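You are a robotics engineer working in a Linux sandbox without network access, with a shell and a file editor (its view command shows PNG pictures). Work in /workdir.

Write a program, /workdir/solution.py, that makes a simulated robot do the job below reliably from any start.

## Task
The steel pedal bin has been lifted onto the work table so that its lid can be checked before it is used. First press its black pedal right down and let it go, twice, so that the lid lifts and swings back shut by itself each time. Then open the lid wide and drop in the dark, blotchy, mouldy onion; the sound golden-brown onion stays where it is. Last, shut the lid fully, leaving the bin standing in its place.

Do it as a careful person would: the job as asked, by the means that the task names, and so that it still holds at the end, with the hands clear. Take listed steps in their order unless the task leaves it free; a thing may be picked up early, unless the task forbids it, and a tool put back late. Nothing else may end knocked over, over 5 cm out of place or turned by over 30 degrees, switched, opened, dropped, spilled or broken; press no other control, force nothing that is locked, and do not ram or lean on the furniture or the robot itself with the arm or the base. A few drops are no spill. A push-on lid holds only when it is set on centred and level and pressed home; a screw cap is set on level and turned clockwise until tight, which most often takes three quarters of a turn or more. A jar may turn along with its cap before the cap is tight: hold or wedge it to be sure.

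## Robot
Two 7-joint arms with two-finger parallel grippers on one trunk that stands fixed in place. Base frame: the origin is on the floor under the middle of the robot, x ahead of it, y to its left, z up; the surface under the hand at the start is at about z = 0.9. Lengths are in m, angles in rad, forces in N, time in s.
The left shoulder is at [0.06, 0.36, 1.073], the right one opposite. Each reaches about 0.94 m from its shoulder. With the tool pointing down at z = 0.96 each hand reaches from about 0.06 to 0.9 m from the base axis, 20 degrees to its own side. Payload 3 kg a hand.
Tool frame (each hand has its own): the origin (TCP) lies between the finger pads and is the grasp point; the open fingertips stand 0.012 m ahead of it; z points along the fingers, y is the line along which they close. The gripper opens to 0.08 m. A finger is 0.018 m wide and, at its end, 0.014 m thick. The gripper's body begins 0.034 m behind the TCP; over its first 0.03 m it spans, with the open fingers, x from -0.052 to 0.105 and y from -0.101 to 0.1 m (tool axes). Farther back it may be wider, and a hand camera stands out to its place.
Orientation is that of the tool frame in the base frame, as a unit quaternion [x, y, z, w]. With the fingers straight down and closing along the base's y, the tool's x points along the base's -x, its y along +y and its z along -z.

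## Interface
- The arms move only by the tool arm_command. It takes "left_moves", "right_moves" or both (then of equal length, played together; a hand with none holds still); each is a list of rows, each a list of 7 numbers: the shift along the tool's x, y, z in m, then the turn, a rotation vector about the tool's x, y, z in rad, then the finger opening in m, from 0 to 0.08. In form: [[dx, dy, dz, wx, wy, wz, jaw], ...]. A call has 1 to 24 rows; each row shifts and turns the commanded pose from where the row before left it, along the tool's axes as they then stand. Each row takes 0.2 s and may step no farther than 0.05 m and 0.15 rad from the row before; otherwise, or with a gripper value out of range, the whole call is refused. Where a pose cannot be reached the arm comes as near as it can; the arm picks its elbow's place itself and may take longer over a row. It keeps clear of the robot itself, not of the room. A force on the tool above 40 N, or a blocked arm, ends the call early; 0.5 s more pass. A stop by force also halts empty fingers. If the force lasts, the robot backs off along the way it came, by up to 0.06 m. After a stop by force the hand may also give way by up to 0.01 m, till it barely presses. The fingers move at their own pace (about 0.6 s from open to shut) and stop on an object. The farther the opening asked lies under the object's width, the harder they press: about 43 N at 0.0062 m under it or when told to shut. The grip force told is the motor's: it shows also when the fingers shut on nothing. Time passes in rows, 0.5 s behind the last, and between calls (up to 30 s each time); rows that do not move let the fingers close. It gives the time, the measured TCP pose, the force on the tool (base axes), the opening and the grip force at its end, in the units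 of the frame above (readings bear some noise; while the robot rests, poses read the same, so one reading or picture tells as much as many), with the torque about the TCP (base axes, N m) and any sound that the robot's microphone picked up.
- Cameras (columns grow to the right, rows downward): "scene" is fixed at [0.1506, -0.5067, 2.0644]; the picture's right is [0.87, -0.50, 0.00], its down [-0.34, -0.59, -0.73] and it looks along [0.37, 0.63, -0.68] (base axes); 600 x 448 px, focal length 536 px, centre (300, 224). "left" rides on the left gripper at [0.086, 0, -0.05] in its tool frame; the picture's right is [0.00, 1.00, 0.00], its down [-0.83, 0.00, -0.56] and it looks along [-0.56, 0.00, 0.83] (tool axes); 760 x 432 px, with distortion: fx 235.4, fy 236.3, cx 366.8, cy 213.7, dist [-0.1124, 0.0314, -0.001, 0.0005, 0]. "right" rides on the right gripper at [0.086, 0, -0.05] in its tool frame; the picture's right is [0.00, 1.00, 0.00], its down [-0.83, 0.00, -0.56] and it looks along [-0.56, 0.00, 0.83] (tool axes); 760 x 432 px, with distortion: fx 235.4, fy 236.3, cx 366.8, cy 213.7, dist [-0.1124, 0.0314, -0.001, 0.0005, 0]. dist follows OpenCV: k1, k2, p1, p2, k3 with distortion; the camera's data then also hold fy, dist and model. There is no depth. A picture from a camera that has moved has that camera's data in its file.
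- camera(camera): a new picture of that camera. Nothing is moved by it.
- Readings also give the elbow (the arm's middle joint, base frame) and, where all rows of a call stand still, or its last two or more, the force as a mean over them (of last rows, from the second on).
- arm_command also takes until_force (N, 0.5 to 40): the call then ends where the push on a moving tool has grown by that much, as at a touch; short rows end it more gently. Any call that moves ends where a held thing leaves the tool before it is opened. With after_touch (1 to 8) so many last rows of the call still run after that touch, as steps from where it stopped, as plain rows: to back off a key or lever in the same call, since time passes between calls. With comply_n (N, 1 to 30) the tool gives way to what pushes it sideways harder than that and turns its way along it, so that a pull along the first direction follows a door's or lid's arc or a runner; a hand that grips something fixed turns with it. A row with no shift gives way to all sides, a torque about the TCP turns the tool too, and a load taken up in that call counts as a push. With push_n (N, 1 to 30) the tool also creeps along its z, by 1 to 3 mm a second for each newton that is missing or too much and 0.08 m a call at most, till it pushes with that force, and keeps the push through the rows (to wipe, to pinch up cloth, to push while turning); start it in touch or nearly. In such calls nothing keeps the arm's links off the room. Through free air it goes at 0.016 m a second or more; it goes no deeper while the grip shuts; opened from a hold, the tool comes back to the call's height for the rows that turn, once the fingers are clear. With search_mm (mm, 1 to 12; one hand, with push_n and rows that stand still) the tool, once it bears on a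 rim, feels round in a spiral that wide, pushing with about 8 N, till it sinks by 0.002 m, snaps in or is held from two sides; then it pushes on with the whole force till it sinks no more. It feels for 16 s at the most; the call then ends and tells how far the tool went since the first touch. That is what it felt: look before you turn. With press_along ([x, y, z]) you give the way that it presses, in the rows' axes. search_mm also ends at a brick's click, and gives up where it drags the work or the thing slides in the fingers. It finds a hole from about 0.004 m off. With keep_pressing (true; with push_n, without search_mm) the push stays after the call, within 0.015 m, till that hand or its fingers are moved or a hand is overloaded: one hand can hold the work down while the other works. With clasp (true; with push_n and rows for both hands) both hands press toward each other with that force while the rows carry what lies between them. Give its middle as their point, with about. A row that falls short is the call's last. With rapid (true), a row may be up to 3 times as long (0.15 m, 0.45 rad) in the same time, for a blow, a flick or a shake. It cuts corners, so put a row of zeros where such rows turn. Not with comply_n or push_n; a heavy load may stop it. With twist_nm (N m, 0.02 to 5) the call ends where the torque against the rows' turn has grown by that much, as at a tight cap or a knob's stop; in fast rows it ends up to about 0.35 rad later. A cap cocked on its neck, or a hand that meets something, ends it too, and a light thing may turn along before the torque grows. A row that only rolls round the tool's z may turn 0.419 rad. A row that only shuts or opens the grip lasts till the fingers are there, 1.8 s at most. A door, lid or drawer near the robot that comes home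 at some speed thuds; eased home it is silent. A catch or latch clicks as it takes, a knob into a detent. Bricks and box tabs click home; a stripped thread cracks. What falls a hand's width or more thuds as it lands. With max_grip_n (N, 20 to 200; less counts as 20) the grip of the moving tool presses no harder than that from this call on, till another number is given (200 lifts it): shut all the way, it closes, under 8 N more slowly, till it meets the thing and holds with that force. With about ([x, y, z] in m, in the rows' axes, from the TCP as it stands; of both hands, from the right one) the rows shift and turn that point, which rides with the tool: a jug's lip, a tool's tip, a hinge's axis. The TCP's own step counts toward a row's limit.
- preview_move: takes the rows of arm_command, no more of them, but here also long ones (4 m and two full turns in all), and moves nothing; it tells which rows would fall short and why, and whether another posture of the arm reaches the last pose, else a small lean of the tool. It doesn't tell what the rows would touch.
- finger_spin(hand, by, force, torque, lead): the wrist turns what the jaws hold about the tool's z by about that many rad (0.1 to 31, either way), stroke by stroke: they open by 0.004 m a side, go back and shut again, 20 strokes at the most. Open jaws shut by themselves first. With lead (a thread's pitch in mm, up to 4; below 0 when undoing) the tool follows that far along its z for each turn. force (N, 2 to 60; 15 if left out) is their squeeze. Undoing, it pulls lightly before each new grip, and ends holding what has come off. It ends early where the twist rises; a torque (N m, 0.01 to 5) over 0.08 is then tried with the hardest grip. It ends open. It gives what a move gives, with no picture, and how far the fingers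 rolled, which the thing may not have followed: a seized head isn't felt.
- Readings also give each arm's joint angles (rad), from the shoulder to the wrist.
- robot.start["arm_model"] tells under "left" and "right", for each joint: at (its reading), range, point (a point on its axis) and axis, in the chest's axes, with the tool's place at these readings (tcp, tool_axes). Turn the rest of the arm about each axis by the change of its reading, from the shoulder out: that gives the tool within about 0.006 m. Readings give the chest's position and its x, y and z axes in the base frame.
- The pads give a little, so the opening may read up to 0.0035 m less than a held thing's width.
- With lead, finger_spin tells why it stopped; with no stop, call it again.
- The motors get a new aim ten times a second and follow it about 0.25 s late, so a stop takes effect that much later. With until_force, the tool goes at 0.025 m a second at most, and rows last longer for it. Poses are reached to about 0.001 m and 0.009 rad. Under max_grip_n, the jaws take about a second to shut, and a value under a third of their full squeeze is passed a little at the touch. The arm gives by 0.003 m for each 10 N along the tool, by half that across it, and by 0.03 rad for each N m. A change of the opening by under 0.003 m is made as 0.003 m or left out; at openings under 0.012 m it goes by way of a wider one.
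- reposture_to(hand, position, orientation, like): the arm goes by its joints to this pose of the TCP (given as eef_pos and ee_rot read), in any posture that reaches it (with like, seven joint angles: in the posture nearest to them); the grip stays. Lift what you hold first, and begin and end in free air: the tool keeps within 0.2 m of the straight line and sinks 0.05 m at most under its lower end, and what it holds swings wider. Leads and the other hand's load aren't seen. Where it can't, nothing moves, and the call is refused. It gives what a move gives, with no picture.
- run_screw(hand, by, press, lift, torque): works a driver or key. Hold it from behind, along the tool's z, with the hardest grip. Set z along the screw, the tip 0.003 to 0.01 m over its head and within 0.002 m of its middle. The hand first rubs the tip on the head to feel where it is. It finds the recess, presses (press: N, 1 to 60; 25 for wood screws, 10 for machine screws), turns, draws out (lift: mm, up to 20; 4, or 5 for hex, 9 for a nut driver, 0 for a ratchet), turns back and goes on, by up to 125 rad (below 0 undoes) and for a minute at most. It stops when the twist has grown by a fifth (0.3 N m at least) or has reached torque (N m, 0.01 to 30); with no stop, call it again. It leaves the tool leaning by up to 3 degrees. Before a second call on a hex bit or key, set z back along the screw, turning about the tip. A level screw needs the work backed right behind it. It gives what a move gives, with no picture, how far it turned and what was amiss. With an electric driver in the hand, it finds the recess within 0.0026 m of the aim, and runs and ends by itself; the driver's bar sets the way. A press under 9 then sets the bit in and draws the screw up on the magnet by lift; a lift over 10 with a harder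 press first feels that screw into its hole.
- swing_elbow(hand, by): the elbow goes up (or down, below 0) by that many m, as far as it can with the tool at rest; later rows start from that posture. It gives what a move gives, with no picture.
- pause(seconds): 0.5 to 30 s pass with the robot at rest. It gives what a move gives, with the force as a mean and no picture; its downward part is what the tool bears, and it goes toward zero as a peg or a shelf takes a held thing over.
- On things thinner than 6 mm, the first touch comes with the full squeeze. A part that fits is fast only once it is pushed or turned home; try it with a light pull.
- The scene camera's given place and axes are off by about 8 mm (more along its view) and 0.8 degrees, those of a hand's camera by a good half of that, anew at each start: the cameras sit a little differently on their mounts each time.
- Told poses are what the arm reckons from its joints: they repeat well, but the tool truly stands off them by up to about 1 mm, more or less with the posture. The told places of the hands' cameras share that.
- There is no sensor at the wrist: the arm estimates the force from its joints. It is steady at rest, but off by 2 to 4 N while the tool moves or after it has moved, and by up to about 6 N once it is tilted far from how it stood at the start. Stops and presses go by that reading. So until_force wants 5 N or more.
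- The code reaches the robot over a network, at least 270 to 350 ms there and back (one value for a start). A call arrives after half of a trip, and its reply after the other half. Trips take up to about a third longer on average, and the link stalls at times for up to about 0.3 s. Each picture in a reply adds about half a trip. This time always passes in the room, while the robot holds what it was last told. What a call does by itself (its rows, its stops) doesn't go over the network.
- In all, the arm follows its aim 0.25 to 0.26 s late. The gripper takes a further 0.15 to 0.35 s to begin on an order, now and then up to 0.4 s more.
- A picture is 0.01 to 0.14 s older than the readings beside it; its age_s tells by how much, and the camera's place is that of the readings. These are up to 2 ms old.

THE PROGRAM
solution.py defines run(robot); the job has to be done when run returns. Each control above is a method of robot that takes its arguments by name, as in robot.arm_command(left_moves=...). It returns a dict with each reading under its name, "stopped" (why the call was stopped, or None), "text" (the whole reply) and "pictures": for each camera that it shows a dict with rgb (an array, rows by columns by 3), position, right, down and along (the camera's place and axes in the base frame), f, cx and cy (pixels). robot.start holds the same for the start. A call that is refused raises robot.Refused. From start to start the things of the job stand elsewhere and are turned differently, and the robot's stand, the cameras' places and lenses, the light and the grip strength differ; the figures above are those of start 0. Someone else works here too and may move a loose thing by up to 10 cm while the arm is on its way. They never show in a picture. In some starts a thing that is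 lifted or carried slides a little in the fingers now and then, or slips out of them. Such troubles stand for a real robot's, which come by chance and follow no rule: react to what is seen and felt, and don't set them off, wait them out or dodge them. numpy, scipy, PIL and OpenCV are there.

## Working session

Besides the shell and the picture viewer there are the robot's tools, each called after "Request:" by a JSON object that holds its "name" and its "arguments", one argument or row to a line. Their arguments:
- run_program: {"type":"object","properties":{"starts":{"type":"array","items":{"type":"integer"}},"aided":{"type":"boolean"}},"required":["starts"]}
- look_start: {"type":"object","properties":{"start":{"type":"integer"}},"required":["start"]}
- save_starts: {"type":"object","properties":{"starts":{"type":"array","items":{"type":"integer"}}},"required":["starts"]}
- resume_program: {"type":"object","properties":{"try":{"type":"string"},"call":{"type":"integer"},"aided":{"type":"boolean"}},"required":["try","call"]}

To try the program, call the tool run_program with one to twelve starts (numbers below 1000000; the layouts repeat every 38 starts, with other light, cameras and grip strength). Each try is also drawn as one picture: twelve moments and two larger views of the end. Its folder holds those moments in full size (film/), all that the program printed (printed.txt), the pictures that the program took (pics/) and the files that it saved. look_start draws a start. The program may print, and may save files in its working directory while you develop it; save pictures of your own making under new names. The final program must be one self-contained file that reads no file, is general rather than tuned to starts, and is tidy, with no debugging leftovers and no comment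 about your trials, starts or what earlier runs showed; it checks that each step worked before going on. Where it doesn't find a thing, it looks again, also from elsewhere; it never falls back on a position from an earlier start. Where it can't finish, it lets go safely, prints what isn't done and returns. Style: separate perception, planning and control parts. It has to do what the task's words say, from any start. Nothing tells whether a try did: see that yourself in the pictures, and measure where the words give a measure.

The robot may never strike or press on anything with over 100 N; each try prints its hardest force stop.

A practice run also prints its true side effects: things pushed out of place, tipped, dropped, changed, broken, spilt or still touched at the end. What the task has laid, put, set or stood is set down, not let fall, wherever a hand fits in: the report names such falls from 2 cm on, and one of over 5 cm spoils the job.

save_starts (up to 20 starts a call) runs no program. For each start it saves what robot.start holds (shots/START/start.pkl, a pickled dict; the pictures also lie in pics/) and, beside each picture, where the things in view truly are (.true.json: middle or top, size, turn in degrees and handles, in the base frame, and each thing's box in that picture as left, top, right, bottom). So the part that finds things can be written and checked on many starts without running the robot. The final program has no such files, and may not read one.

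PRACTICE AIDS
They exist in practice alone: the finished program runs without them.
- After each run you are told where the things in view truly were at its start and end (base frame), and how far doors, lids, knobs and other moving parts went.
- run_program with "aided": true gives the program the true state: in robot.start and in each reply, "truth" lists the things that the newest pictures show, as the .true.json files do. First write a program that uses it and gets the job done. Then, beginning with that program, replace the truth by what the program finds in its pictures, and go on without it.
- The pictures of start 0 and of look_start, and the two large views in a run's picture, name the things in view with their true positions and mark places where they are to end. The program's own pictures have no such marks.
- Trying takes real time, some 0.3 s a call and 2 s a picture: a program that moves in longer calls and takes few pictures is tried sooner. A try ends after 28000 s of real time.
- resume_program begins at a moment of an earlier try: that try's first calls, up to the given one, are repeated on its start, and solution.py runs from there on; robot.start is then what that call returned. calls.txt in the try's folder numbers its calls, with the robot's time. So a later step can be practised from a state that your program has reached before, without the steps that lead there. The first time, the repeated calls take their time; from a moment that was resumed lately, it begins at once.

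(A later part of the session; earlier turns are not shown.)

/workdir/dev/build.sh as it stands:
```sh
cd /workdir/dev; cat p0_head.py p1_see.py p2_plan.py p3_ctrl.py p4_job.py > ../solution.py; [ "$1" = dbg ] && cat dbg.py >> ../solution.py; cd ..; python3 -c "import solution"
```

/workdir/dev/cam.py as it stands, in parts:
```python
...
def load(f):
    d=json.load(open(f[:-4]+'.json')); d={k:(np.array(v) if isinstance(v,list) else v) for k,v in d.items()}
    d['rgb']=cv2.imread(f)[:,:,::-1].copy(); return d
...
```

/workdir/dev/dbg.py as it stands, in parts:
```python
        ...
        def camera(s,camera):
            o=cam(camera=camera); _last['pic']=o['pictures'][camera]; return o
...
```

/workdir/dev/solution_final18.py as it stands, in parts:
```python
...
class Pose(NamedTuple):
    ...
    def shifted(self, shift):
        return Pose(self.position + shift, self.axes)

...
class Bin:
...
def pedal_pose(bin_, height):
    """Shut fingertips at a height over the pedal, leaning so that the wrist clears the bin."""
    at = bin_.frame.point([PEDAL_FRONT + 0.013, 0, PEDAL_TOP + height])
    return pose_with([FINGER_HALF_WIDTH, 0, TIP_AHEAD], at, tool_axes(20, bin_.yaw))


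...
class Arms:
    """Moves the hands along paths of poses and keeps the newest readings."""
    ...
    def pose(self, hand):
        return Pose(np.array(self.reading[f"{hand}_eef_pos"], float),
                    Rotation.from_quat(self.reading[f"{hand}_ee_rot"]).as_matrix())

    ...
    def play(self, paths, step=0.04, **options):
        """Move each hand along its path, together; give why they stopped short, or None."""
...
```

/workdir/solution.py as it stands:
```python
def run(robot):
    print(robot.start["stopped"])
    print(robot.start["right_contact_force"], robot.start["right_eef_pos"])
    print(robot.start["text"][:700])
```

Request:
{"name": "resume_program", "arguments": {
  "try": "runs/023_start37",
  "call": 15,
  "aided": true
}}

```text
start 37: the program ran to its end; ended at 28 s after 0 calls; force stops 1, the hardest at 40 N; side effects: bin pedal is still touched; picture: runs/026_start37/film.png
truly, at the start (base frame, m): pedal middle [0.45, -0.1, 0.939], turned to -0.0 degrees (shut 0.0, open 6.0); pedal bin lid middle [0.599, -0.1, 1.263], turned to -0.0 degrees (shut 0.0, open 94.0); mouldy onion middle [0.45, 0.15, 0.939], turned -90.0 degrees; pedal bin middle [0.6, -0.1, 1.072], turned -90.0 degrees; kitchen scale tare button middle [0.594, 0.275, 0.919], slid to -0.0 (shut 0.0, open 0.002); large glass mixing bowl middle [0.75, -0.35, 0.952], turned -90.0 degrees; onion middle [0.43, -0.4, 0.939], turned -90.0 degrees; kitchen scale middle [0.68, 0.33, 0.909], turned -90.0 degrees; drinking glass middle [0.764, -0.528, 0.954], turned -90.0 degrees
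truly, at the end (base frame, m): pedal middle [0.451, -0.1, 0.912], turned to 6.4 degrees (shut 0.0, open 6.0); pedal bin lid middle [0.689, -0.1, 1.371], turned to 67.2 degrees (shut 0.0, open 94.0); mouldy onion middle [0.45, 0.15, 0.939], turned -90.0 degrees; pedal bin middle [0.6, -0.1, 1.072], turned -90.0 degrees; tablespoon middle [0.69, 0.16, 0.909], turned -2.0 degrees; large glass mixing bowl middle [0.75, -0.35, 0.952], turned -90.0 degrees; kitchen scale tare button middle [0.594, 0.275, 0.919], slid to -0.0 (shut 0.0, open 0.002)
truly, parts that move: pedal turns from 0 (shut) to 6 (open) degrees: -0 at the start, -0 to 6.4 on the way, 6.4 at the end; pedal bin lid turns from 0 (shut) to 94 (open) degrees: -0 at the start, -0 to 67.3 on the way, 67.2 at the end; kitchen scale tare button slides from 0 (shut) to 2 (open) mm: -0 at the start, -0 to -0 on the way, -0 at the end
stopped in row 10 (right hand): the force on the tool passed its limit at 40 N (the readings are from after the stop); the commanded pose is now the measured one
[-3.0, -2.1, 5.8] [0.4427, -0.1021, 0.9298]
time: 28.3
left_eef_pos: [0.3476, 0.276, 1.4397]
left_ee_rot: [0.452, 0.84, -0.143, 0.263]
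left_contact_force: [0.3, 1.8, 0.3]
left_ft_torque: [-0.34, -0.08, 0.01]
left_finger_gap: 0.08
left_grasp_force: 0.1
left_joint angles: [0.452, -0.873, -0.202, 2.004, 0.227, 1.525, -0.658]
left_elbow: [-0.104, 0.4581, 1.3379]
right_eef_pos: [0.4427, -0.1021, 0.9298]
right_ee_rot: [0.004, 0.985, -0.001, 0.174]
right_contact_force: [-3.0, -2.1, 5.8]
right_ft_torque: [-0.17, -0.02, -0.02]
right_finger_gap: 0.0002
right_grasp_force: 0.5
right_joint angles: [-0.473, -0.185, 1.11, 2.697, -0.19, 0.253, 0.841]
right_elbow: [0.074, -0.2839, 1.39]
right joints allow a turn about the tool's z of: [2.094, -4.712]
```

```bash
cd /workdir && sh dev/build.sh && cmp solution.py dev/solution_final18.py && echo same && python3 -c "
import random; random.seed(); print([random.randrange(1000,1000000) for _ in range(36)])"
```

```text
same
[756994, 562371, 999888, 441395, 953905, 367625, 956432, 580970, 830474, 194729, 862326, 540406, 800485, 165383, 835173, 256168, 649956, 741859, 900545, 161340, 820853, 307127, 208887, 760433, 866337, 866530, 621209, 105237, 354791, 855657, 400347, 904552, 327030, 731756, 893015, 226909]
```

Request:
{"name": "run_program", "arguments": {
  "starts": [756994,562371,999888,441395,953905,367625,956432,580970,830474,194729,862326,540406],
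  "aided": false
}}

```text
start 756994: the program ran to its end; ended at 163 s after 80 calls; force stops 1, the hardest at 40 N; side effects: none; picture: runs/027_start756994/film.png
truly, at the start (base frame, m): pedal middle [0.45, -0.15, 0.939], turned to -0.0 degrees (shut 0.0, open 6.0); pedal bin lid middle [0.599, -0.15, 1.263], turned to -0.0 degrees (shut 0.0, open 94.0); mouldy onion middle [0.45, 0.1, 0.939], turned -90.0 degrees; pedal bin middle [0.6, -0.15, 1.072], turned -90.0 degrees; large glass mixing bowl middle [0.75, -0.4, 0.952], turned -90.0 degrees; kitchen scale tare button middle [0.594, 0.225, 0.919], slid to -0.0 (shut 0.0, open 0.002); onion middle [0.43, -0.45, 0.939], turned -90.0 degrees; kitchen scale middle [0.68, 0.28, 0.909], turned -90.0 degrees
truly, at the end (base frame, m): pedal middle [0.45, -0.15, 0.939], turned to -0.0 degrees (shut 0.0, open 6.0); pedal bin lid middle [0.599, -0.15, 1.263], turned to -0.0 degrees (shut 0.0, open 94.0); pedal bin middle [0.6, -0.15, 1.072], turned -90.0 degrees
truly, parts that move: pedal turns from 0 (shut) to 6 (open) degrees: -0 at the start, -0 to 6.4 on the way, -0 at the end; pedal bin lid turns from 0 (shut) to 94 (open) degrees: -0 at the start, -0 to 91.5 on the way, -0 at the end; kitchen scale tare button slides from 0 (shut) to 2 (open) mm: -0 at the start, -0 to -0 on the way, -0 at the end
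Trouble trying to press the pedal twice: the right hand stopped short: stopped in row 11 (right hand): the force on the tool passed its limit at 40 N (the readings are from after the stop); the commanded pose is now the measured one
Done: the pedal was pressed twice, the mouldy onion is in the bin, the lid is shut.

start 562371: the program ran to its end; ended at 154 s after 68 calls; force stops 0; side effects: none; picture: runs/027_start562371/film.png
truly, at the start (base frame, m): pedal middle [0.6, -0.15, 0.939], turned to -0.0 degrees (shut 0.0, open 6.0); pedal bin lid middle [0.749, -0.15, 1.263], turned to -0.0 degrees (shut 0.0, open 94.0); mouldy onion middle [0.6, 0.1, 0.939], turned -90.0 degrees; pedal bin middle [0.75, -0.15, 1.072], turned -90.0 degrees; onion middle [0.58, -0.45, 0.939], turned -90.0 degrees; kitchen scale tare button middle [0.744, 0.225, 0.919], slid to -0.0 (shut 0.0, open 0.002)
truly, at the end (base frame, m): pedal middle [0.6, -0.15, 0.939], turned to -0.0 degrees (shut 0.0, open 6.0); pedal bin lid middle [0.749, -0.15, 1.263], turned to -0.0 degrees (shut 0.0, open 94.0); pedal bin middle [0.75, -0.15, 1.072], turned -90.0 degrees
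truly, parts that move: pedal turns from 0 (shut) to 6 (open) degrees: -0 at the start, -0 to 6.3 on the way, -0 at the end; pedal bin lid turns from 0 (shut) to 94 (open) degrees: -0 at the start, -0 to 94 on the way, -0 at the end; kitchen scale tare button slides from 0 (shut) to 2 (open) mm: -0 at the start, -0 to -0 on the way, -0 at the end
Done: the pedal was pressed twice, the mouldy onion is in the bin, the lid is shut.

start 999888: the program ran to its end; ended at 133 s after 68 calls; force stops 1, the hardest at 40 N; side effects: none; picture: runs/027_start999888/film.png
truly, at the start (base frame, m): pedal middle [0.45, -0.1, 0.939], turned to -0.0 degrees (shut 0.0, open 6.0); pedal bin lid middle [0.599, -0.1, 1.263], turned to -0.0 degrees (shut 0.0, open 94.0); mouldy onion middle [0.45, 0.15, 0.939], turned -90.0 degrees; pedal bin middle [0.6, -0.1, 1.072], turned -90.0 degrees; kitchen scale tare button middle [0.594, 0.275, 0.919], slid to -0.0 (shut 0.0, open 0.002); large glass mixing bowl middle [0.75, -0.35, 0.952], turned -90.0 degrees; onion middle [0.43, -0.4, 0.939], turned -90.0 degrees; kitchen scale middle [0.68, 0.33, 0.909], turned -90.0 degrees; drinking glass middle [0.764, -0.528, 0.954], turned -90.0 degrees
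truly, at the end (base frame, m): pedal middle [0.45, -0.1, 0.939], turned to -0.0 degrees (shut 0.0, open 6.0); pedal bin lid middle [0.599, -0.1, 1.263], turned to -0.0 degrees (shut 0.0, open 94.0); pedal bin middle [0.6, -0.1, 1.072], turned -90.0 degrees
truly, parts that move: pedal turns from 0 (shut) to 6 (open) degrees: -0 at the start, -0 to 6.5 on the way, -0 at the end; pedal bin lid turns from 0 (shut) to 94 (open) degrees: -0 at the start, -0 to 91.1 on the way, -0 at the end; kitchen scale tare button slides from 0 (shut) to 2 (open) mm: -0 at the start, -0 to -0 on the way, -0 at the end
Done: the pedal was pressed twice, the mouldy onion is in the bin, the lid is shut.

start 441395: the program ran to its end; ended at 154 s after 68 calls; force stops 0; side effects: none; picture: runs/027_start441395/film.png
truly, at the start (base frame, m): pedal middle [0.6, -0.1, 0.939], turned to -0.0 degrees (shut 0.0, open 6.0); pedal bin lid middle [0.749, -0.1, 1.263], turned to -0.0 degrees (shut 0.0, open 94.0); mouldy onion middle [0.6, 0.15, 0.939], turned -90.0 degrees; pedal bin middle [0.75, -0.1, 1.072], turned -90.0 degrees; onion middle [0.58, -0.4, 0.939], turned -90.0 degrees; kitchen scale tare button middle [0.744, 0.275, 0.919], slid to -0.0 (shut 0.0, open 0.002)
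truly, at the end (base frame, m): pedal middle [0.6, -0.1, 0.939], turned to -0.0 degrees (shut 0.0, open 6.0); pedal bin lid middle [0.749, -0.1, 1.263], turned to -0.0 degrees (shut 0.0, open 94.0); pedal bin middle [0.75, -0.1, 1.072], turned -90.0 degrees
truly, parts that move: pedal turns from 0 (shut) to 6 (open) degrees: -0 at the start, -0 to 6.3 on the way, -0 at the end; pedal bin lid turns from 0 (shut) to 94 (open) degrees: -0 at the start, -0 to 91.2 on the way, -0 at the end; kitchen scale tare button slides from 0 (shut) to 2 (open) mm: -0 at the start, -0 to -0 on the way, -0 at the end
Done: the pedal was pressed twice, the mouldy onion is in the bin, the lid is shut.

start 953905: the program ran to its end; ended at 136 s after 68 calls; force stops 0; side effects: none; picture: runs/027_start953905/film.png
truly, at the start (base frame, m): pedal middle [0.45, -0.1, 0.939], turned to -0.0 degrees (shut 0.0, open 6.0); pedal bin lid middle [0.599, -0.1, 1.263], turned to -0.0 degrees (shut 0.0, open 94.0); mouldy onion middle [0.45, 0.15, 0.939], turned -90.0 degrees; pedal bin middle [0.6, -0.1, 1.072], turned -90.0 degrees; kitchen scale tare button middle [0.594, 0.275, 0.919], slid to -0.0 (shut 0.0, open 0.002); large glass mixing bowl middle [0.75, -0.35, 0.952], turned -90.0 degrees; onion middle [0.43, -0.4, 0.939], turned -90.0 degrees; kitchen scale middle [0.68, 0.33, 0.909], turned -90.0 degrees; drinking glass middle [0.764, -0.528, 0.954], turned -90.0 degrees
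truly, at the end (base frame, m): pedal middle [0.45, -0.1, 0.939], turned to -0.0 degrees (shut 0.0, open 6.0); pedal bin lid middle [0.599, -0.1, 1.263], turned to -0.0 degrees (shut 0.0, open 94.0); pedal bin middle [0.6, -0.1, 1.072], turned -90.0 degrees
truly, parts that move: pedal turns from 0 (shut) to 6 (open) degrees: -0 at the start, -0 to 6.4 on the way, -0 at the end; pedal bin lid turns from 0 (shut) to 94 (open) degrees: -0 at the start, -0 to 90.9 on the way, -0 at the end; kitchen scale tare button slides from 0 (shut) to 2 (open) mm: -0 at the start, -0 to -0 on the way, -0 at the end
Done: the pedal was pressed twice, the mouldy onion is in the bin, the lid is shut.

start 367625: the program ran to its end; ended at 140 s after 68 calls; force stops 0; side effects: none; picture: runs/027_start367625/film.png
truly, at the start (base frame, m): pedal middle [0.45, -0.1, 0.939], turned to -0.0 degrees (shut 0.0, open 6.0); pedal bin lid middle [0.599, -0.1, 1.263], turned to -0.0 degrees (shut 0.0, open 94.0); mouldy onion middle [0.45, 0.15, 0.939], turned -90.0 degrees; pedal bin middle [0.6, -0.1, 1.072], turned -90.0 degrees; kitchen scale tare button middle [0.594, 0.275, 0.919], slid to -0.0 (shut 0.0, open 0.002); large glass mixing bowl middle [0.75, -0.35, 0.952], turned -90.0 degrees; onion middle [0.43, -0.4, 0.939], turned -90.0 degrees; kitchen scale middle [0.68, 0.33, 0.909], turned -90.0 degrees; drinking glass middle [0.764, -0.528, 0.954], turned -90.0 degrees
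truly, at the end (base frame, m): pedal middle [0.45, -0.1, 0.939], turned to -0.0 degrees (shut 0.0, open 6.0); pedal bin lid middle [0.599, -0.1, 1.263], turned to -0.0 degrees (shut 0.0, open 94.0); pedal bin middle [0.6, -0.1, 1.072], turned -90.0 degrees
truly, parts that move: pedal turns from 0 (shut) to 6 (open) degrees: -0 at the start, -0 to 6.4 on the way, -0 at the end; pedal bin lid turns from 0 (shut) to 94 (open) degrees: -0 at the start, -0 to 91.6 on the way, -0 at the end; kitchen scale tare button slides from 0 (shut) to 2 (open) mm: -0 at the start, -0 to -0 on the way, -0 at the end
Done: the pedal was pressed twice, the mouldy onion is in the bin, the lid is shut.

start 956432: the program ran to its end; ended at 137 s after 68 calls; force stops 0; side effects: none; picture: runs/027_start956432/film.png
truly, at the start (base frame, m): pedal middle [0.45, 0.0, 0.939], turned to -0.0 degrees (shut 0.0, open 6.0); pedal bin lid middle [0.599, 0.0, 1.263], turned to -0.0 degrees (shut 0.0, open 94.0); mouldy onion middle [0.45, 0.25, 0.939], turned -90.0 degrees; pedal bin middle [0.6, 0.0, 1.072], turned -90.0 degrees; kitchen scale tare button middle [0.594, 0.375, 0.919], slid to -0.0 (shut 0.0, open 0.002); onion middle [0.43, -0.3, 0.939], turned -90.0 degrees; large glass mixing bowl middle [0.75, -0.25, 0.952], turned -90.0 degrees; kitchen scale middle [0.68, 0.43, 0.909], turned -90.0 degrees; drinking glass middle [0.764, -0.428, 0.954], turned -90.0 degrees; tablespoon middle [0.69, 0.26, 0.909], turned -2.0 degrees
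truly, at the end (base frame, m): pedal middle [0.45, 0.0, 0.939], turned to -0.0 degrees (shut 0.0, open 6.0); pedal bin lid middle [0.599, 0.0, 1.263], turned to -0.0 degrees (shut 0.0, open 94.0); pedal bin middle [0.6, 0.0, 1.072], turned -90.0 degrees
truly, parts that move: pedal turns from 0 (shut) to 6 (open) degrees: -0 at the start, -0 to 6.4 on the way, -0 at the end; pedal bin lid turns from 0 (shut) to 94 (open) degrees: -0 at the start, -0 to 94 on the way, -0 at the end; kitchen scale tare button slides from 0 (shut) to 2 (open) mm: -0 at the start, -0 to -0 on the way, -0 at the end
Done: the pedal was pressed twice, the mouldy onion is in the bin, the lid is shut.

start 580970: the program ran to its end; ended at 141 s after 68 calls; force stops 0; side effects: none; picture: runs/027_start580970/film.png
truly, at the start (base frame, m): pedal middle [0.45, -0.1, 0.939], turned to -0.0 degrees (shut 0.0, open 6.0); pedal bin lid middle [0.599, -0.1, 1.263], turned to -0.0 degrees (shut 0.0, open 94.0); mouldy onion middle [0.45, 0.15, 0.939], turned -90.0 degrees; pedal bin middle [0.6, -0.1, 1.072], turned -90.0 degrees; kitchen scale tare button middle [0.594, 0.275, 0.919], slid to -0.0 (shut 0.0, open 0.002); large glass mixing bowl middle [0.75, -0.35, 0.952], turned -90.0 degrees; onion middle [0.43, -0.4, 0.939], turned -90.0 degrees; kitchen scale middle [0.68, 0.33, 0.909], turned -90.0 degrees; drinking glass middle [0.764, -0.528, 0.954], turned -90.0 degrees
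truly, at the end (base frame, m): pedal middle [0.45, -0.1, 0.939], turned to -0.0 degrees (shut 0.0, open 6.0); pedal bin lid middle [0.599, -0.1, 1.263], turned to -0.0 degrees (shut 0.0, open 94.0); pedal bin middle [0.6, -0.1, 1.072], turned -90.0 degrees
truly, parts that move: pedal turns from 0 (shut) to 6 (open) degrees: -0 at the start, -0 to 6.4 on the way, -0 at the end; pedal bin lid turns from 0 (shut) to 94 (open) degrees: -0 at the start, -0 to 94 on the way, -0 at the end; kitchen scale tare button slides from 0 (shut) to 2 (open) mm: -0 at the start, -0 to -0 on the way, -0 at the end
Done: the pedal was pressed twice, the mouldy onion is in the bin, the lid is shut.

start 830474: the program ran to its end; ended at 141 s after 68 calls; force stops 0; side effects: none; picture: runs/027_start830474/film.png
truly, at the start (base frame, m): pedal middle [0.4, 0.05, 0.939], turned to -0.0 degrees (shut 0.0, open 6.0); pedal bin lid middle [0.549, 0.05, 1.263], turned to -0.0 degrees (shut 0.0, open 94.0); mouldy onion middle [0.4, 0.3, 0.939], turned -90.0 degrees; pedal bin middle [0.55, 0.05, 1.072], turned -90.0 degrees; drinking glass middle [0.714, -0.378, 0.954], turned -90.0 degrees; kitchen scale tare button middle [0.544, 0.425, 0.919], slid to -0.0 (shut 0.0, open 0.002); large glass mixing bowl middle [0.7, -0.2, 0.952], turned -90.0 degrees; tablespoon middle [0.64, 0.31, 0.909], turned -2.0 degrees; kitchen scale middle [0.63, 0.48, 0.909], turned -90.0 degrees; onion middle [0.38, -0.25, 0.939], turned -90.0 degrees
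truly, at the end (base frame, m): pedal middle [0.4, 0.05, 0.939], turned to -0.0 degrees (shut 0.0, open 6.0); pedal bin lid middle [0.549, 0.05, 1.263], turned to -0.0 degrees (shut 0.0, open 94.0); pedal bin middle [0.55, 0.05, 1.072], turned -90.0 degrees
truly, parts that move: pedal turns from 0 (shut) to 6 (open) degrees: -0 at the start, -0 to 6.4 on the way, -0 at the end; pedal bin lid turns from 0 (shut) to 94 (open) degrees: -0 at the start, -0 to 91.2 on the way, -0 at the end; kitchen scale tare button slides from 0 (shut) to 2 (open) mm: -0 at the start, -0 to -0 on the way, -0 at the end
Done: the pedal was pressed twice, the mouldy onion is in the bin, the lid is shut.

start 194729: the program ran to its end; ended at 145 s after 68 calls; force stops 0; side effects: none; picture: runs/027_start194729/film.png
truly, at the start (base frame, m): pedal middle [0.45, 0.0, 0.939], turned to -0.0 degrees (shut 0.0, open 6.0); pedal bin lid middle [0.599, 0.0, 1.263], turned to -0.0 degrees (shut 0.0, open 94.0); mouldy onion middle [0.45, 0.25, 0.939], turned -90.0 degrees; pedal bin middle [0.6, 0.0, 1.072], turned -90.0 degrees; kitchen scale tare button middle [0.594, 0.375, 0.919], slid to -0.0 (shut 0.0, open 0.002); onion middle [0.43, -0.3, 0.939], turned -90.0 degrees; large glass mixing bowl middle [0.75, -0.25, 0.952], turned -90.0 degrees; kitchen scale middle [0.68, 0.43, 0.909], turned -90.0 degrees; drinking glass middle [0.764, -0.428, 0.954], turned -90.0 degrees; tablespoon middle [0.69, 0.26, 0.909], turned -2.0 degrees
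truly, at the end (base frame, m): pedal middle [0.45, 0.0, 0.939], turned to -0.0 degrees (shut 0.0, open 6.0); pedal bin lid middle [0.599, 0.0, 1.263], turned to -0.0 degrees (shut 0.0, open 94.0); pedal bin middle [0.6, 0.0, 1.072], turned -90.0 degrees
truly, parts that move: pedal turns from 0 (shut) to 6 (open) degrees: -0 at the start, -0 to 6.4 on the way, -0 at the end; pedal bin lid turns from 0 (shut) to 94 (open) degrees: -0 at the start, -0 to 94 on the way, -0 at the end; kitchen scale tare button slides from 0 (shut) to 2 (open) mm: -0 at the start, -0 to -0 on the way, -0 at the end
Done: the pedal was pressed twice, the mouldy onion is in the bin, the lid is shut.

start 862326: the program ran to its end; ended at 138 s after 68 calls; force stops 1, the hardest at 40 N; side effects: none; picture: runs/027_start862326/film.png
truly, at the start (base frame, m): pedal middle [0.5, -0.05, 0.939], turned to -0.0 degrees (shut 0.0, open 6.0); pedal bin lid middle [0.649, -0.05, 1.263], turned to -0.0 degrees (shut 0.0, open 94.0); mouldy onion middle [0.5, 0.2, 0.939], turned -90.0 degrees; pedal bin middle [0.65, -0.05, 1.072], turned -90.0 degrees; onion middle [0.48, -0.35, 0.939], turned -90.0 degrees; kitchen scale tare button middle [0.644, 0.325, 0.919], slid to -0.0 (shut 0.0, open 0.002); kitchen scale middle [0.73, 0.38, 0.909], turned -90.0 degrees; large glass mixing bowl middle [0.8, -0.3, 0.952], turned -90.0 degrees
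truly, at the end (base frame, m): pedal middle [0.5, -0.05, 0.939], turned to -0.0 degrees (shut 0.0, open 6.0); pedal bin lid middle [0.649, -0.05, 1.263], turned to -0.0 degrees (shut 0.0, open 94.0); pedal bin middle [0.65, -0.05, 1.072], turned -90.0 degrees
truly, parts that move: pedal turns from 0 (shut) to 6 (open) degrees: -0 at the start, -0 to 6.4 on the way, -0 at the end; pedal bin lid turns from 0 (shut) to 94 (open) degrees: -0 at the start, -0 to 91.5 on the way, -0 at the end; kitchen scale tare button slides from 0 (shut) to 2 (open) mm: -0 at the start, -0 to -0 on the way, -0 at the end
Done: the pedal was pressed twice, the mouldy onion is in the bin, the lid is shut.

start 540406: the program ran to its end; ended at 142 s after 68 calls; force stops 0; side effects: none; picture: runs/027_start540406/film.png
truly, at the start (base frame, m): pedal middle [0.5, 0.0, 0.939], turned to -0.0 degrees (shut 0.0, open 6.0); pedal bin lid middle [0.649, 0.0, 1.263], turned to -0.0 degrees (shut 0.0, open 94.0); mouldy onion middle [0.5, 0.25, 0.939], turned -90.0 degrees; pedal bin middle [0.65, 0.0, 1.072], turned -90.0 degrees; onion middle [0.48, -0.3, 0.939], turned -90.0 degrees; kitchen scale tare button middle [0.644, 0.375, 0.919], slid to -0.0 (shut 0.0, open 0.002); kitchen scale middle [0.73, 0.43, 0.909], turned -90.0 degrees; large glass mixing bowl middle [0.8, -0.25, 0.952], turned -90.0 degrees; drinking glass middle [0.814, -0.428, 0.954], turned -90.0 degrees
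truly, at the end (base frame, m): pedal middle [0.5, 0.0, 0.939], turned to -0.0 degrees (shut 0.0, open 6.0); pedal bin lid middle [0.649, 0.0, 1.263], turned to -0.0 degrees (shut 0.0, open 94.0); pedal bin middle [0.65, 0.0, 1.072], turned -90.0 degrees
truly, parts that move: pedal turns from 0 (shut) to 6 (open) degrees: -0 at the start, -0 to 6.3 on the way, -0 at the end; pedal bin lid turns from 0 (shut) to 94 (open) degrees: -0 at the start, -0 to 94 on the way, -0 at the end; kitchen scale tare button slides from 0 (shut) to 2 (open) mm: -0 at the start, -0 to -0 on the way, -0 at the end
Done: the pedal was pressed twice, the mouldy onion is in the bin, the lid is shut.
```

```bash
cd /workdir && head -45 runs/027_start756994/calls.txt | tr '\n' ';'; echo; ls runs/027_start756994/pics | tr '\n' ' '
```

```text
1 2.5 s arm_command;2 3.0 s camera;3 3.9 s camera;4 7.5 s arm_command;5 7.8 s camera;6 8.4 s camera;7 12.9 s arm_command;8 14.0 s arm_command;9 15.4 s reposture_to;10 18.0 s arm_command;11 21.6 s arm_command;12 23.1 s reposture_to;13 25.7 s arm_command;14 26.1 s camera;15 26.6 s camera;16 29.8 s arm_command;17 30.2 s camera;18 30.7 s camera;19 35.0 s arm_command;20 35.3 s camera;21 38.8 s arm_command;22 41.9 s arm_command;23 42.3 s camera;24 45.1 s arm_command;25 45.5 s camera;26 48.9 s arm_command;27 51.7 s arm_command;28 52.1 s camera;29 54.8 s arm_command;30 55.2 s camera;31 58.5 s arm_command;32 60.0 s arm_command;33 60.4 s camera;34 61.0 s camera;35 64.4 s arm_command;36 64.8 s camera;37 66.8 s arm_command;38 72.5 s arm_command;39 76.4 s arm_command;40 79.6 s arm_command;41 81.9 s arm_command;42 83.8 s reposture_to;43 84.1 s camera;44 86.8 s arm_command;45 87.2 s camera;
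000_left.json 000_left.png 000_right.json 000_right.png 000_scene.json 000_scene.png 002_left.json 002_left.png 003_right.json 003_right.png 006_left.json 006_left.png 007_right.json 007_right.png 018_left.json 018_left.png 019_right.json 019_right.png 022_left.json 022_left.png 023_right.json 023_right.png 026_left.json 026_left.png 030_left.json 030_left.png 032_left.json 032_left.png 036_left.json 036_left.png 039_left.json 039_left.png 043_left.json 043_left.png 044_right.json 044_right.png 046_left.json 046_left.png 056_left.json 056_left.png 059_left.json 059_left.png 060_right.json 060_right.png 063_right.json 063_right.png 066_left.json 066_left.png 068_left.json 068_left.png 070_left.json 070_left.png 075_right.json 075_right.png 083_left.json 083_left.png 084_right.json 084_right.png 087_left.json 087_left.png 088_right.json 088_right.png 090_left.json 090_left.png 102_left.json 102_left.png 103_right.json 103_right.png 
```

View /workdir/runs/027_start756994/film.png

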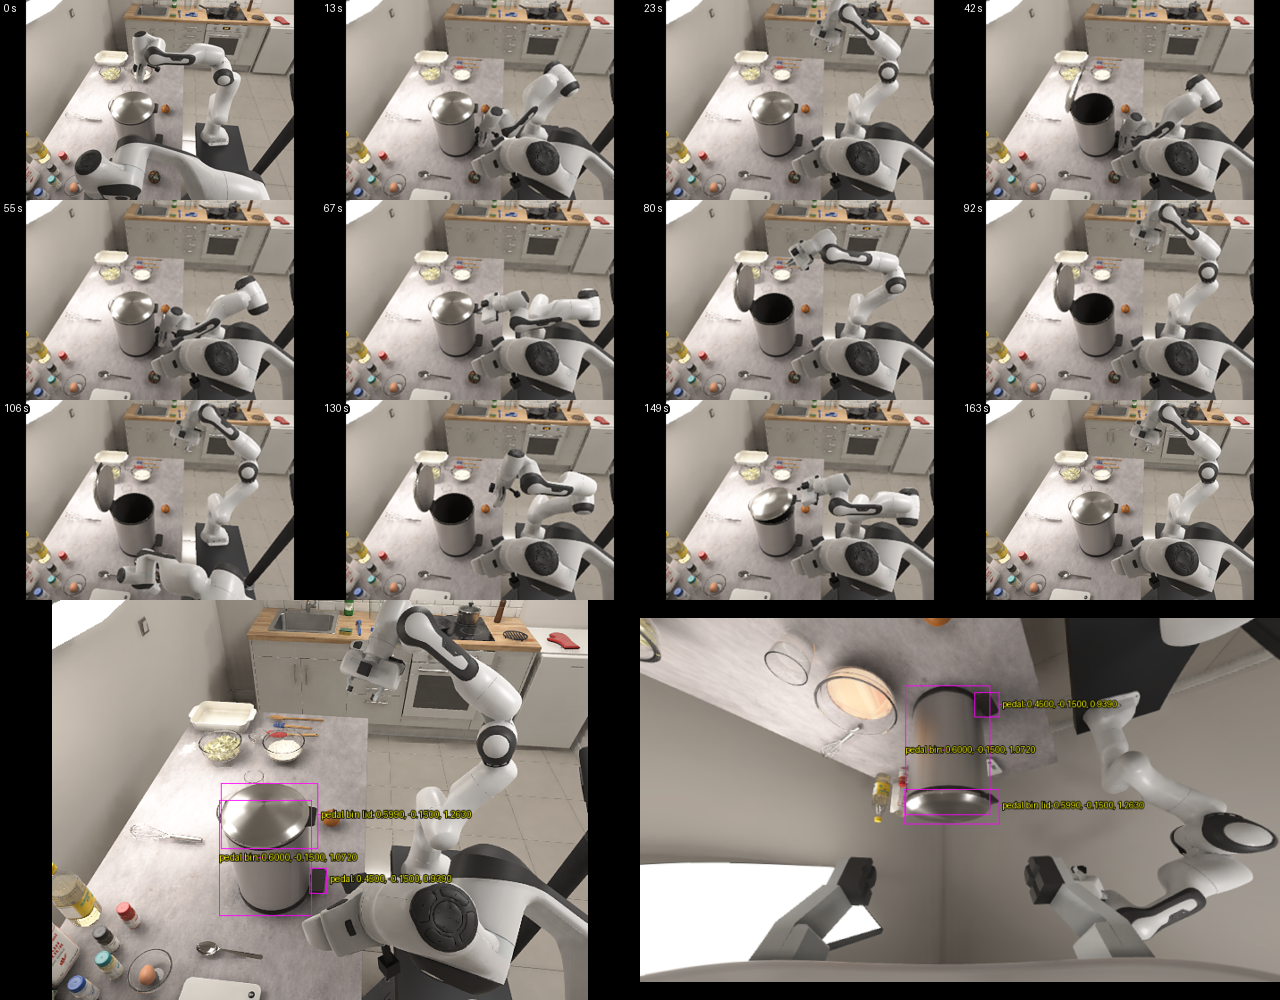

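```bash
cd /workdir && cat > solution.py <<'EOF'
def run(robot):
    print(robot.start["stopped"])
    print(robot.start["text"][:1400])
    for c in ("left","right","scene"):
        robot.camera(camera=c)
EOF
```

```text
(no output)
```

Request:
{"name": "resume_program", "arguments": {
  "try": "runs/027_start756994",
  "call": 7,
  "aided": true
}}

```text
start 756994: the program ran to its end; ended at 15 s after 3 calls; force stops 1, the hardest at 40 N; side effects: none; picture: runs/028_start756994/film.png
truly, at the start (base frame, m): pedal middle [0.45, -0.15, 0.939], turned to -0.0 degrees (shut 0.0, open 6.0); pedal bin lid middle [0.599, -0.15, 1.263], turned to -0.0 degrees (shut 0.0, open 94.0); mouldy onion middle [0.45, 0.1, 0.939], turned -90.0 degrees; pedal bin middle [0.6, -0.15, 1.072], turned -90.0 degrees; large glass mixing bowl middle [0.75, -0.4, 0.952], turned -90.0 degrees; kitchen scale tare button middle [0.594, 0.225, 0.919], slid to -0.0 (shut 0.0, open 0.002); onion middle [0.43, -0.45, 0.939], turned -90.0 degrees; kitchen scale middle [0.68, 0.28, 0.909], turned -90.0 degrees
truly, at the end (base frame, m): pedal middle [0.45, -0.15, 0.939], turned to -0.0 degrees (shut 0.0, open 6.0); pedal bin lid middle [0.599, -0.15, 1.263], turned to -0.0 degrees (shut 0.0, open 94.0); mouldy onion middle [0.45, 0.1, 0.939], turned -90.0 degrees; pedal bin middle [0.6, -0.15, 1.072], turned -90.0 degrees; onion middle [0.43, -0.45, 0.939], turned -90.0 degrees; tablespoon middle [0.69, 0.11, 0.909], turned -2.0 degrees; large glass mixing bowl middle [0.75, -0.4, 0.952], turned -90.0 degrees; kitchen scale tare button middle [0.594, 0.225, 0.919], slid to -0.0 (shut 0.0, open 0.002)
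truly, parts that move: pedal turns from 0 (shut) to 6 (open) degrees: -0 at the start, -0 to -0 on the way, -0 at the end; pedal bin lid turns from 0 (shut) to 94 (open) degrees: -0 at the start, -0 to -0 on the way, -0 at the end; kitchen scale tare button slides from 0 (shut) to 2 (open) mm: -0 at the start, -0 to -0 on the way, -0 at the end
stopped in row 11 (right hand): the force on the tool passed its limit at 40 N (the readings are from after the stop); the commanded pose is now the measured one
time: 12.9
left_eef_pos: [0.3495, 0.2283, 1.4405]
left_ee_rot: [0.451, 0.84, -0.141, 0.266]
left_contact_force: [1.9, -0.8, 1.8]
left_ft_torque: [0.18, 0.2, -0.08]
left_finger_gap: 0.08
left_grasp_force: 0.1
left_joint angles: [0.457, -0.841, -0.122, 2.011, 0.253, 1.463, -0.593]
left_elbow: [-0.0979, 0.4491, 1.345]
right_eef_pos: [0.4441, -0.1495, 0.9786]
right_ee_rot: [-0.003, 0.985, 0.001, 0.174]
right_contact_force: [1.4, 1.3, 2.5]
right_ft_torque: [-0.31, 0.29, -0.19]
right_finger_gap: 0.0
right_grasp_force: 1.6
right_joint angles: [-0.152, -0.374, 0.745, 2.758, 0.164, 0.374, 0.447]
right_elbow: [0.01, -0.2958, 1.3889]
right joints allow a turn about the tool's z of: [2.269, -4.712]
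chest position: [-0.0001, -0.0, 1.0731]
chest axes: [[1.0, 0.0, 0.0002], [0.0, 1.0, 0.0], [-0.0002, 0.0, 1.0]]
stops so far: 1, the hardest at 40 N
stopped in row 11 (right hand): the force on the tool passed its limit at 40 N (the readings are from after the stop); the commanded pose is now the measured one
```

Request:
{"name": "resume_program", "arguments": {
  "try": "runs/027_start756994",
  "call": 4,
  "aided": true
}}

```text
start 756994: the program ran to its end; ended at 9 s after 3 calls; force stops 0; side effects: none; picture: runs/029_start756994/film.png
truly, at the start (base frame, m): pedal middle [0.45, -0.15, 0.939], turned to -0.0 degrees (shut 0.0, open 6.0); pedal bin lid middle [0.599, -0.15, 1.263], turned to -0.0 degrees (shut 0.0, open 94.0); mouldy onion middle [0.45, 0.1, 0.939], turned -90.0 degrees; pedal bin middle [0.6, -0.15, 1.072], turned -90.0 degrees; large glass mixing bowl middle [0.75, -0.4, 0.952], turned -90.0 degrees; kitchen scale tare button middle [0.594, 0.225, 0.919], slid to -0.0 (shut 0.0, open 0.002); onion middle [0.43, -0.45, 0.939], turned -90.0 degrees; kitchen scale middle [0.68, 0.28, 0.909], turned -90.0 degrees
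truly, at the end (base frame, m): pedal middle [0.45, -0.15, 0.939], turned to -0.0 degrees (shut 0.0, open 6.0); pedal bin lid middle [0.599, -0.15, 1.263], turned to -0.0 degrees (shut 0.0, open 94.0); mouldy onion middle [0.45, 0.1, 0.939], turned -90.0 degrees; pedal bin middle [0.6, -0.15, 1.072], turned -90.0 degrees
truly, parts that move: pedal turns from 0 (shut) to 6 (open) degrees: -0 at the start, -0 to -0 on the way, -0 at the end; pedal bin lid turns from 0 (shut) to 94 (open) degrees: -0 at the start, -0 to -0 on the way, -0 at the end; kitchen scale tare button slides from 0 (shut) to 2 (open) mm: -0 at the start, -0 to -0 on the way, -0 at the end
None
time: 7.5
left_eef_pos: [0.3495, 0.2286, 1.4406]
left_ee_rot: [0.452, 0.84, -0.14, 0.265]
left_contact_force: [2.3, 0.3, 0.8]
left_ft_torque: [-0.06, 0.25, -0.07]
left_finger_gap: 0.08
left_grasp_force: 0.1
left_joint angles: [0.459, -0.84, -0.124, 2.009, 0.253, 1.464, -0.597]
left_elbow: [-0.0969, 0.4491, 1.345]
right_eef_pos: [0.3593, -0.1518, 1.3397]
right_ee_rot: [0.004, 0.992, -0.001, 0.126]
right_contact_force: [1.1, 0.6, 1.9]
right_ft_torque: [-0.04, 0.31, -0.11]
right_finger_gap: 0.08
right_grasp_force: 0.1
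right_joint angles: [0.014, -0.742, 0.389, 2.046, 0.173, 1.555, 0.367]
right_elbow: [-0.098, -0.3308, 1.3579]
left joints allow a turn about the tool's z of: [4.014, -3.142]
right joints allow a turn about the tool's z of: [2.618, -5.236]
chest position: [-0.0001, 0.0001, 1.0731]
chest axes: [[1.0, 0.0, 0.0002], [0.0, 1.0, -0.0001], [-0.0002, 0.0001, 1.0]]
```

Request:
{"name": "resume_program", "arguments": {
  "try": "runs/027_start756994",
  "call": 19,
  "aided": true
}}

```text
start 756994: the program ran to its end; ended at 37 s after 3 calls; force stops 1, the hardest at 40 N; side effects: none; picture: runs/030_start756994/film.png
truly, at the start (base frame, m): pedal middle [0.45, -0.15, 0.939], turned to -0.0 degrees (shut 0.0, open 6.0); pedal bin lid middle [0.599, -0.15, 1.263], turned to -0.0 degrees (shut 0.0, open 94.0); mouldy onion middle [0.45, 0.1, 0.939], turned -90.0 degrees; pedal bin middle [0.6, -0.15, 1.072], turned -90.0 degrees; large glass mixing bowl middle [0.75, -0.4, 0.952], turned -90.0 degrees; kitchen scale tare button middle [0.594, 0.225, 0.919], slid to -0.0 (shut 0.0, open 0.002); onion middle [0.43, -0.45, 0.939], turned -90.0 degrees; kitchen scale middle [0.68, 0.28, 0.909], turned -90.0 degrees
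truly, at the end (base frame, m): pedal middle [0.45, -0.15, 0.939], turned to -0.0 degrees (shut 0.0, open 6.0); pedal bin lid middle [0.599, -0.15, 1.263], turned to -0.0 degrees (shut 0.0, open 94.0); mouldy onion middle [0.45, 0.1, 0.939], turned -90.0 degrees; pedal bin middle [0.6, -0.15, 1.072], turned -90.0 degrees; onion middle [0.43, -0.45, 0.939], turned -90.0 degrees; tablespoon middle [0.69, 0.11, 0.909], turned -2.0 degrees; large glass mixing bowl middle [0.75, -0.4, 0.952], turned -90.0 degrees; kitchen scale tare button middle [0.594, 0.225, 0.919], slid to -0.0 (shut 0.0, open 0.002)
truly, parts that move: pedal turns from 0 (shut) to 6 (open) degrees: -0 at the start, -0 to -0 on the way, -0 at the end; pedal bin lid turns from 0 (shut) to 94 (open) degrees: -0 at the start, -0 to -0 on the way, -0 at the end; kitchen scale tare button slides from 0 (shut) to 2 (open) mm: -0 at the start, -0 to -0 on the way, -0 at the end
None
time: 35.0
left_eef_pos: [0.3499, 0.229, 1.4401]
left_ee_rot: [0.452, 0.84, -0.142, 0.263]
left_contact_force: [3.3, 2.0, 1.6]
left_ft_torque: [-0.01, 0.43, -0.07]
left_finger_gap: 0.08
left_grasp_force: 0.1
left_joint angles: [0.223, -0.822, -0.031, 1.997, 0.396, 1.518, -0.719]
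left_elbow: [-0.1099, 0.4011, 1.349]
right_eef_pos: [0.442, -0.1509, 0.9784]
right_ee_rot: [0.003, 0.985, -0.001, 0.172]
right_contact_force: [1.2, 0.9, 2.3]
right_ft_torque: [-0.05, 0.38, -0.21]
right_finger_gap: 0.0
right_grasp_force: 20.4
right_joint angles: [-0.55, -0.661, 1.218, 2.704, 0.834, 0.552, -0.012]
right_elbow: [-0.046, -0.2038, 1.3399]
right joints allow a turn about the tool's z of: [2.269, -4.538]
chest position: [-0.0001, -0.0, 1.0731]
chest axes: [[1.0, 0.0, 0.0002], [0.0, 1.0, 0.0], [-0.0002, 0.0, 1.0]]
stops so far: 1, the hardest at 40 N
```

```bash
cd /workdir && ls runs/028_start756994/pics runs/028_start756994/film; python3 - <<'EOF'
import pickle,glob
f=sorted(glob.glob('shots/*/start.pkl'))[0]
s=pickle.load(open(f,'rb'))
m=s['arm_model']['right']
print(m.keys() if isinstance(m,dict) else type(m))
print(m)
EOF
```

```text
runs/028_start756994/film:
00_0s.png
01_0s.png
02_7s.png
03_7s.png
04_7s.png
05_13s.png
06_13s.png
07_14s.png
08_14s.png
09_14s.png
10_15s.png
11_15s.png

runs/028_start756994/pics:
011_left.json
011_left.png
012_right.json
012_right.png
013_scene.json
013_scene.png
dict_keys(['at', 'range', 'point', 'axis', 'slides', 'tcp', 'tool_axes'])
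{'at': [0.00035, -0.10071, 0.00035, 1.5783, -0.00017, 1.66365, -0.00035], 'range': [[-2.86234, 2.86234], [-1.72788, 1.72788], [-2.86234, 2.86234], [0.10472, 3.03687], [-2.86234, 2.86234], [-0.57596, 3.12414], [-3.64774, 2.07694]], 'point': [[0.06, -0.36, 0.0], [0.06, -0.36, 0.0], [0.0282, -0.36, 0.3144], [0.1103, -0.36, 0.3227], [0.4849, -0.3597, 0.4406], [0.4849, -0.3597, 0.4406], [0.573, -0.3596, 0.3336]], 'axis': [[0.0, 0.0, 1.0], [-0.0004, 1.0, 0.0], [-0.1006, 0.0, 0.9949], [-0.0008, 1.0, 0.0], [0.9957, 0.0008, 0.0931], [-0.0007, 1.0, -0.0002], [0.0004, -0.0002, -1.0]], 'slides': [False, False, False, False, False, False, False], 'tcp': [0.573, -0.3596, 0.2336], 'tool_axes': [[-1.0, -0.0011, -0.0004], [-0.0011, 1.0, -0.0002], [0.0004, -0.0002, -1.0]]}
```

View /workdir/runs/028_start756994/film.png

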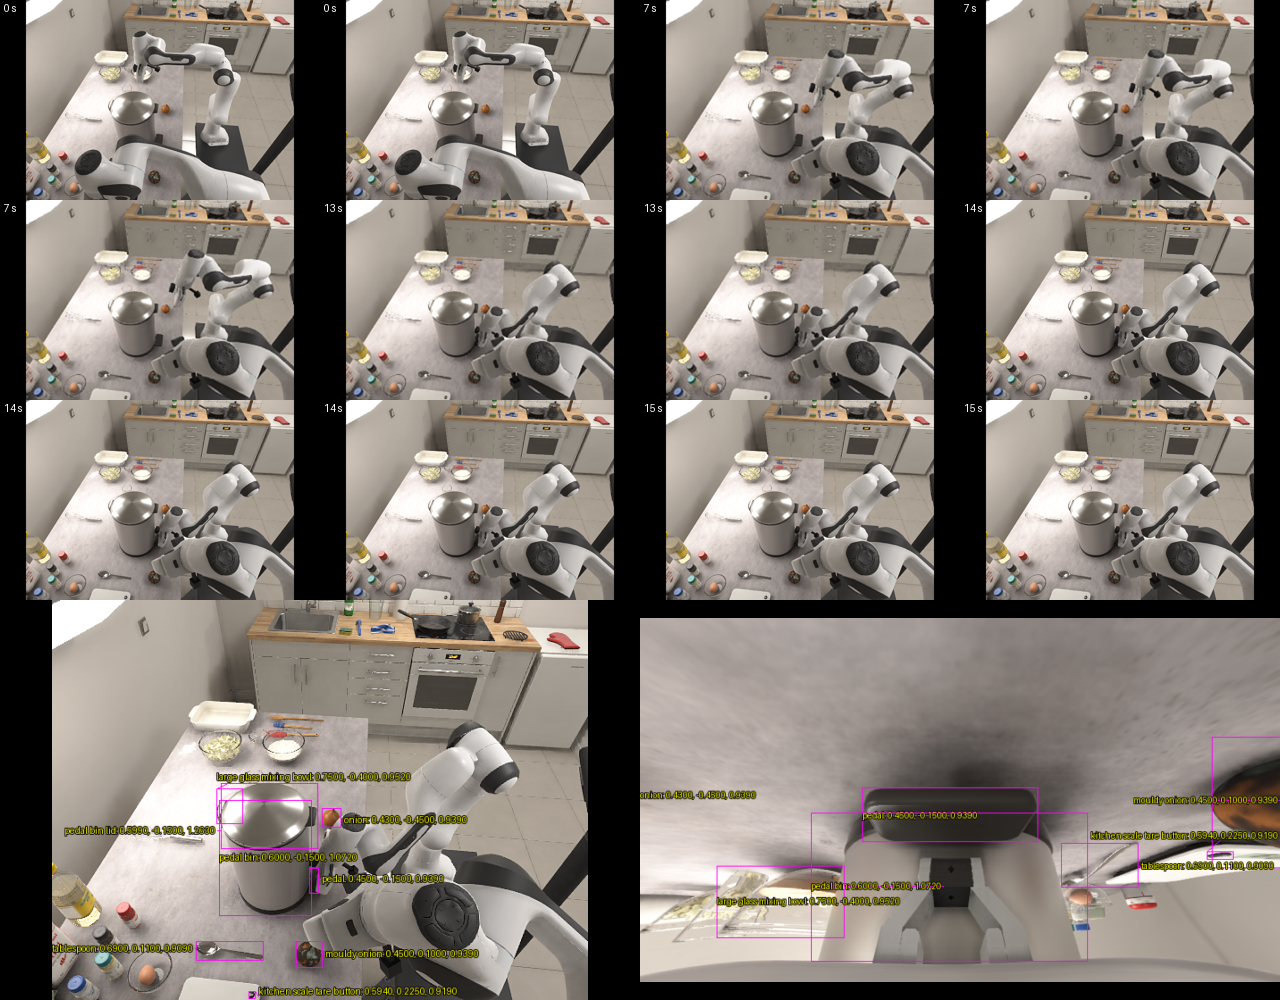

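View /workdir/runs/028_start756994/pics/011_left.png

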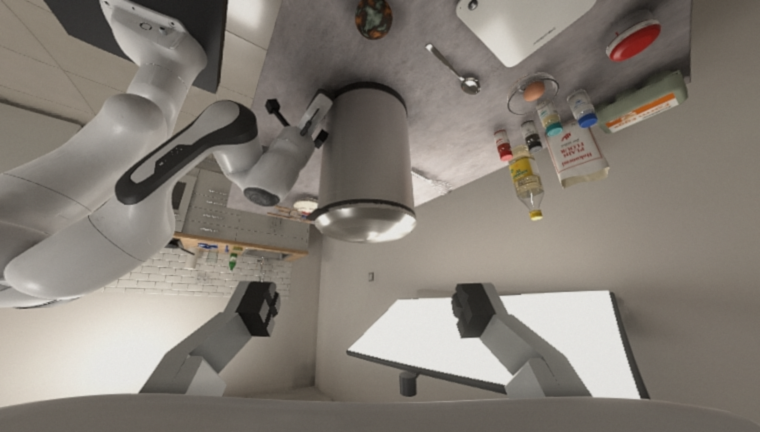

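```bash
cd /workdir && cp dev/solution_final18.py solution.py && cat >> solution.py <<'EOF'


def run(robot):
    np.set_printoptions(precision=4, suppress=True)
    a = Arms(robot); a.jaw["right"] = 0.0
    b = Bin(0.6, -0.15, 0.9, 0)
    p0 = a.pose("right")
    print("start", p0.position, "nominal", pedal_pose(b, 0.02).position)
    why = a.play({"right": [p0.shifted([0.024, 0, 0])]}, 0.001, until_force=5)
    print(why, a.pose("right").position, a.reading["right_contact_force"], a.reading["right_ft_torque"])
    robot.camera(camera="left")
EOF
```

```text
(no output)
```

Request:
{"name": "resume_program", "arguments": {
  "try": "runs/027_start756994",
  "call": 7,
  "aided": true
}}

```text
start 756994: the program ran to its end; ended at 15 s after 2 calls; force stops 1, the hardest at 40 N; side effects: bin is still touched; picture: runs/031_start756994/film.png
truly, at the start (base frame, m): pedal middle [0.45, -0.15, 0.939], turned to -0.0 degrees (shut 0.0, open 6.0); pedal bin lid middle [0.599, -0.15, 1.263], turned to -0.0 degrees (shut 0.0, open 94.0); mouldy onion middle [0.45, 0.1, 0.939], turned -90.0 degrees; pedal bin middle [0.6, -0.15, 1.072], turned -90.0 degrees; large glass mixing bowl middle [0.75, -0.4, 0.952], turned -90.0 degrees; kitchen scale tare button middle [0.594, 0.225, 0.919], slid to -0.0 (shut 0.0, open 0.002); onion middle [0.43, -0.45, 0.939], turned -90.0 degrees; kitchen scale middle [0.68, 0.28, 0.909], turned -90.0 degrees
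truly, at the end (base frame, m): pedal middle [0.45, -0.15, 0.939], turned to -0.0 degrees (shut 0.0, open 6.0); pedal bin lid middle [0.599, -0.15, 1.263], turned to -0.0 degrees (shut 0.0, open 94.0); mouldy onion middle [0.45, 0.1, 0.939], turned -90.0 degrees; pedal bin middle [0.6, -0.15, 1.072], turned -90.0 degrees; onion middle [0.43, -0.45, 0.939], turned -90.0 degrees; tablespoon middle [0.69, 0.11, 0.909], turned -2.0 degrees; large glass mixing bowl middle [0.75, -0.4, 0.952], turned -90.0 degrees; kitchen scale tare button middle [0.594, 0.225, 0.919], slid to -0.0 (shut 0.0, open 0.002)
truly, parts that move: pedal turns from 0 (shut) to 6 (open) degrees: -0 at the start, -0 to -0 on the way, -0 at the end; pedal bin lid turns from 0 (shut) to 94 (open) degrees: -0 at the start, -0 to -0 on the way, -0 at the end; kitchen scale tare button slides from 0 (shut) to 2 (open) mm: -0 at the start, -0 to -0 on the way, -0 at the end
start [ 0.4441 -0.1495  0.9786] nominal [ 0.4444 -0.15    0.9784]
stopped in row 4 (right hand): the force on the tool changed by as much as was asked; the commanded pose now lies on the row's line, as far along as the tool got [ 0.4452 -0.1497  0.9796] [0.1, 1.0, 2.3] [-0.25, 0.2, -0.19]
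```

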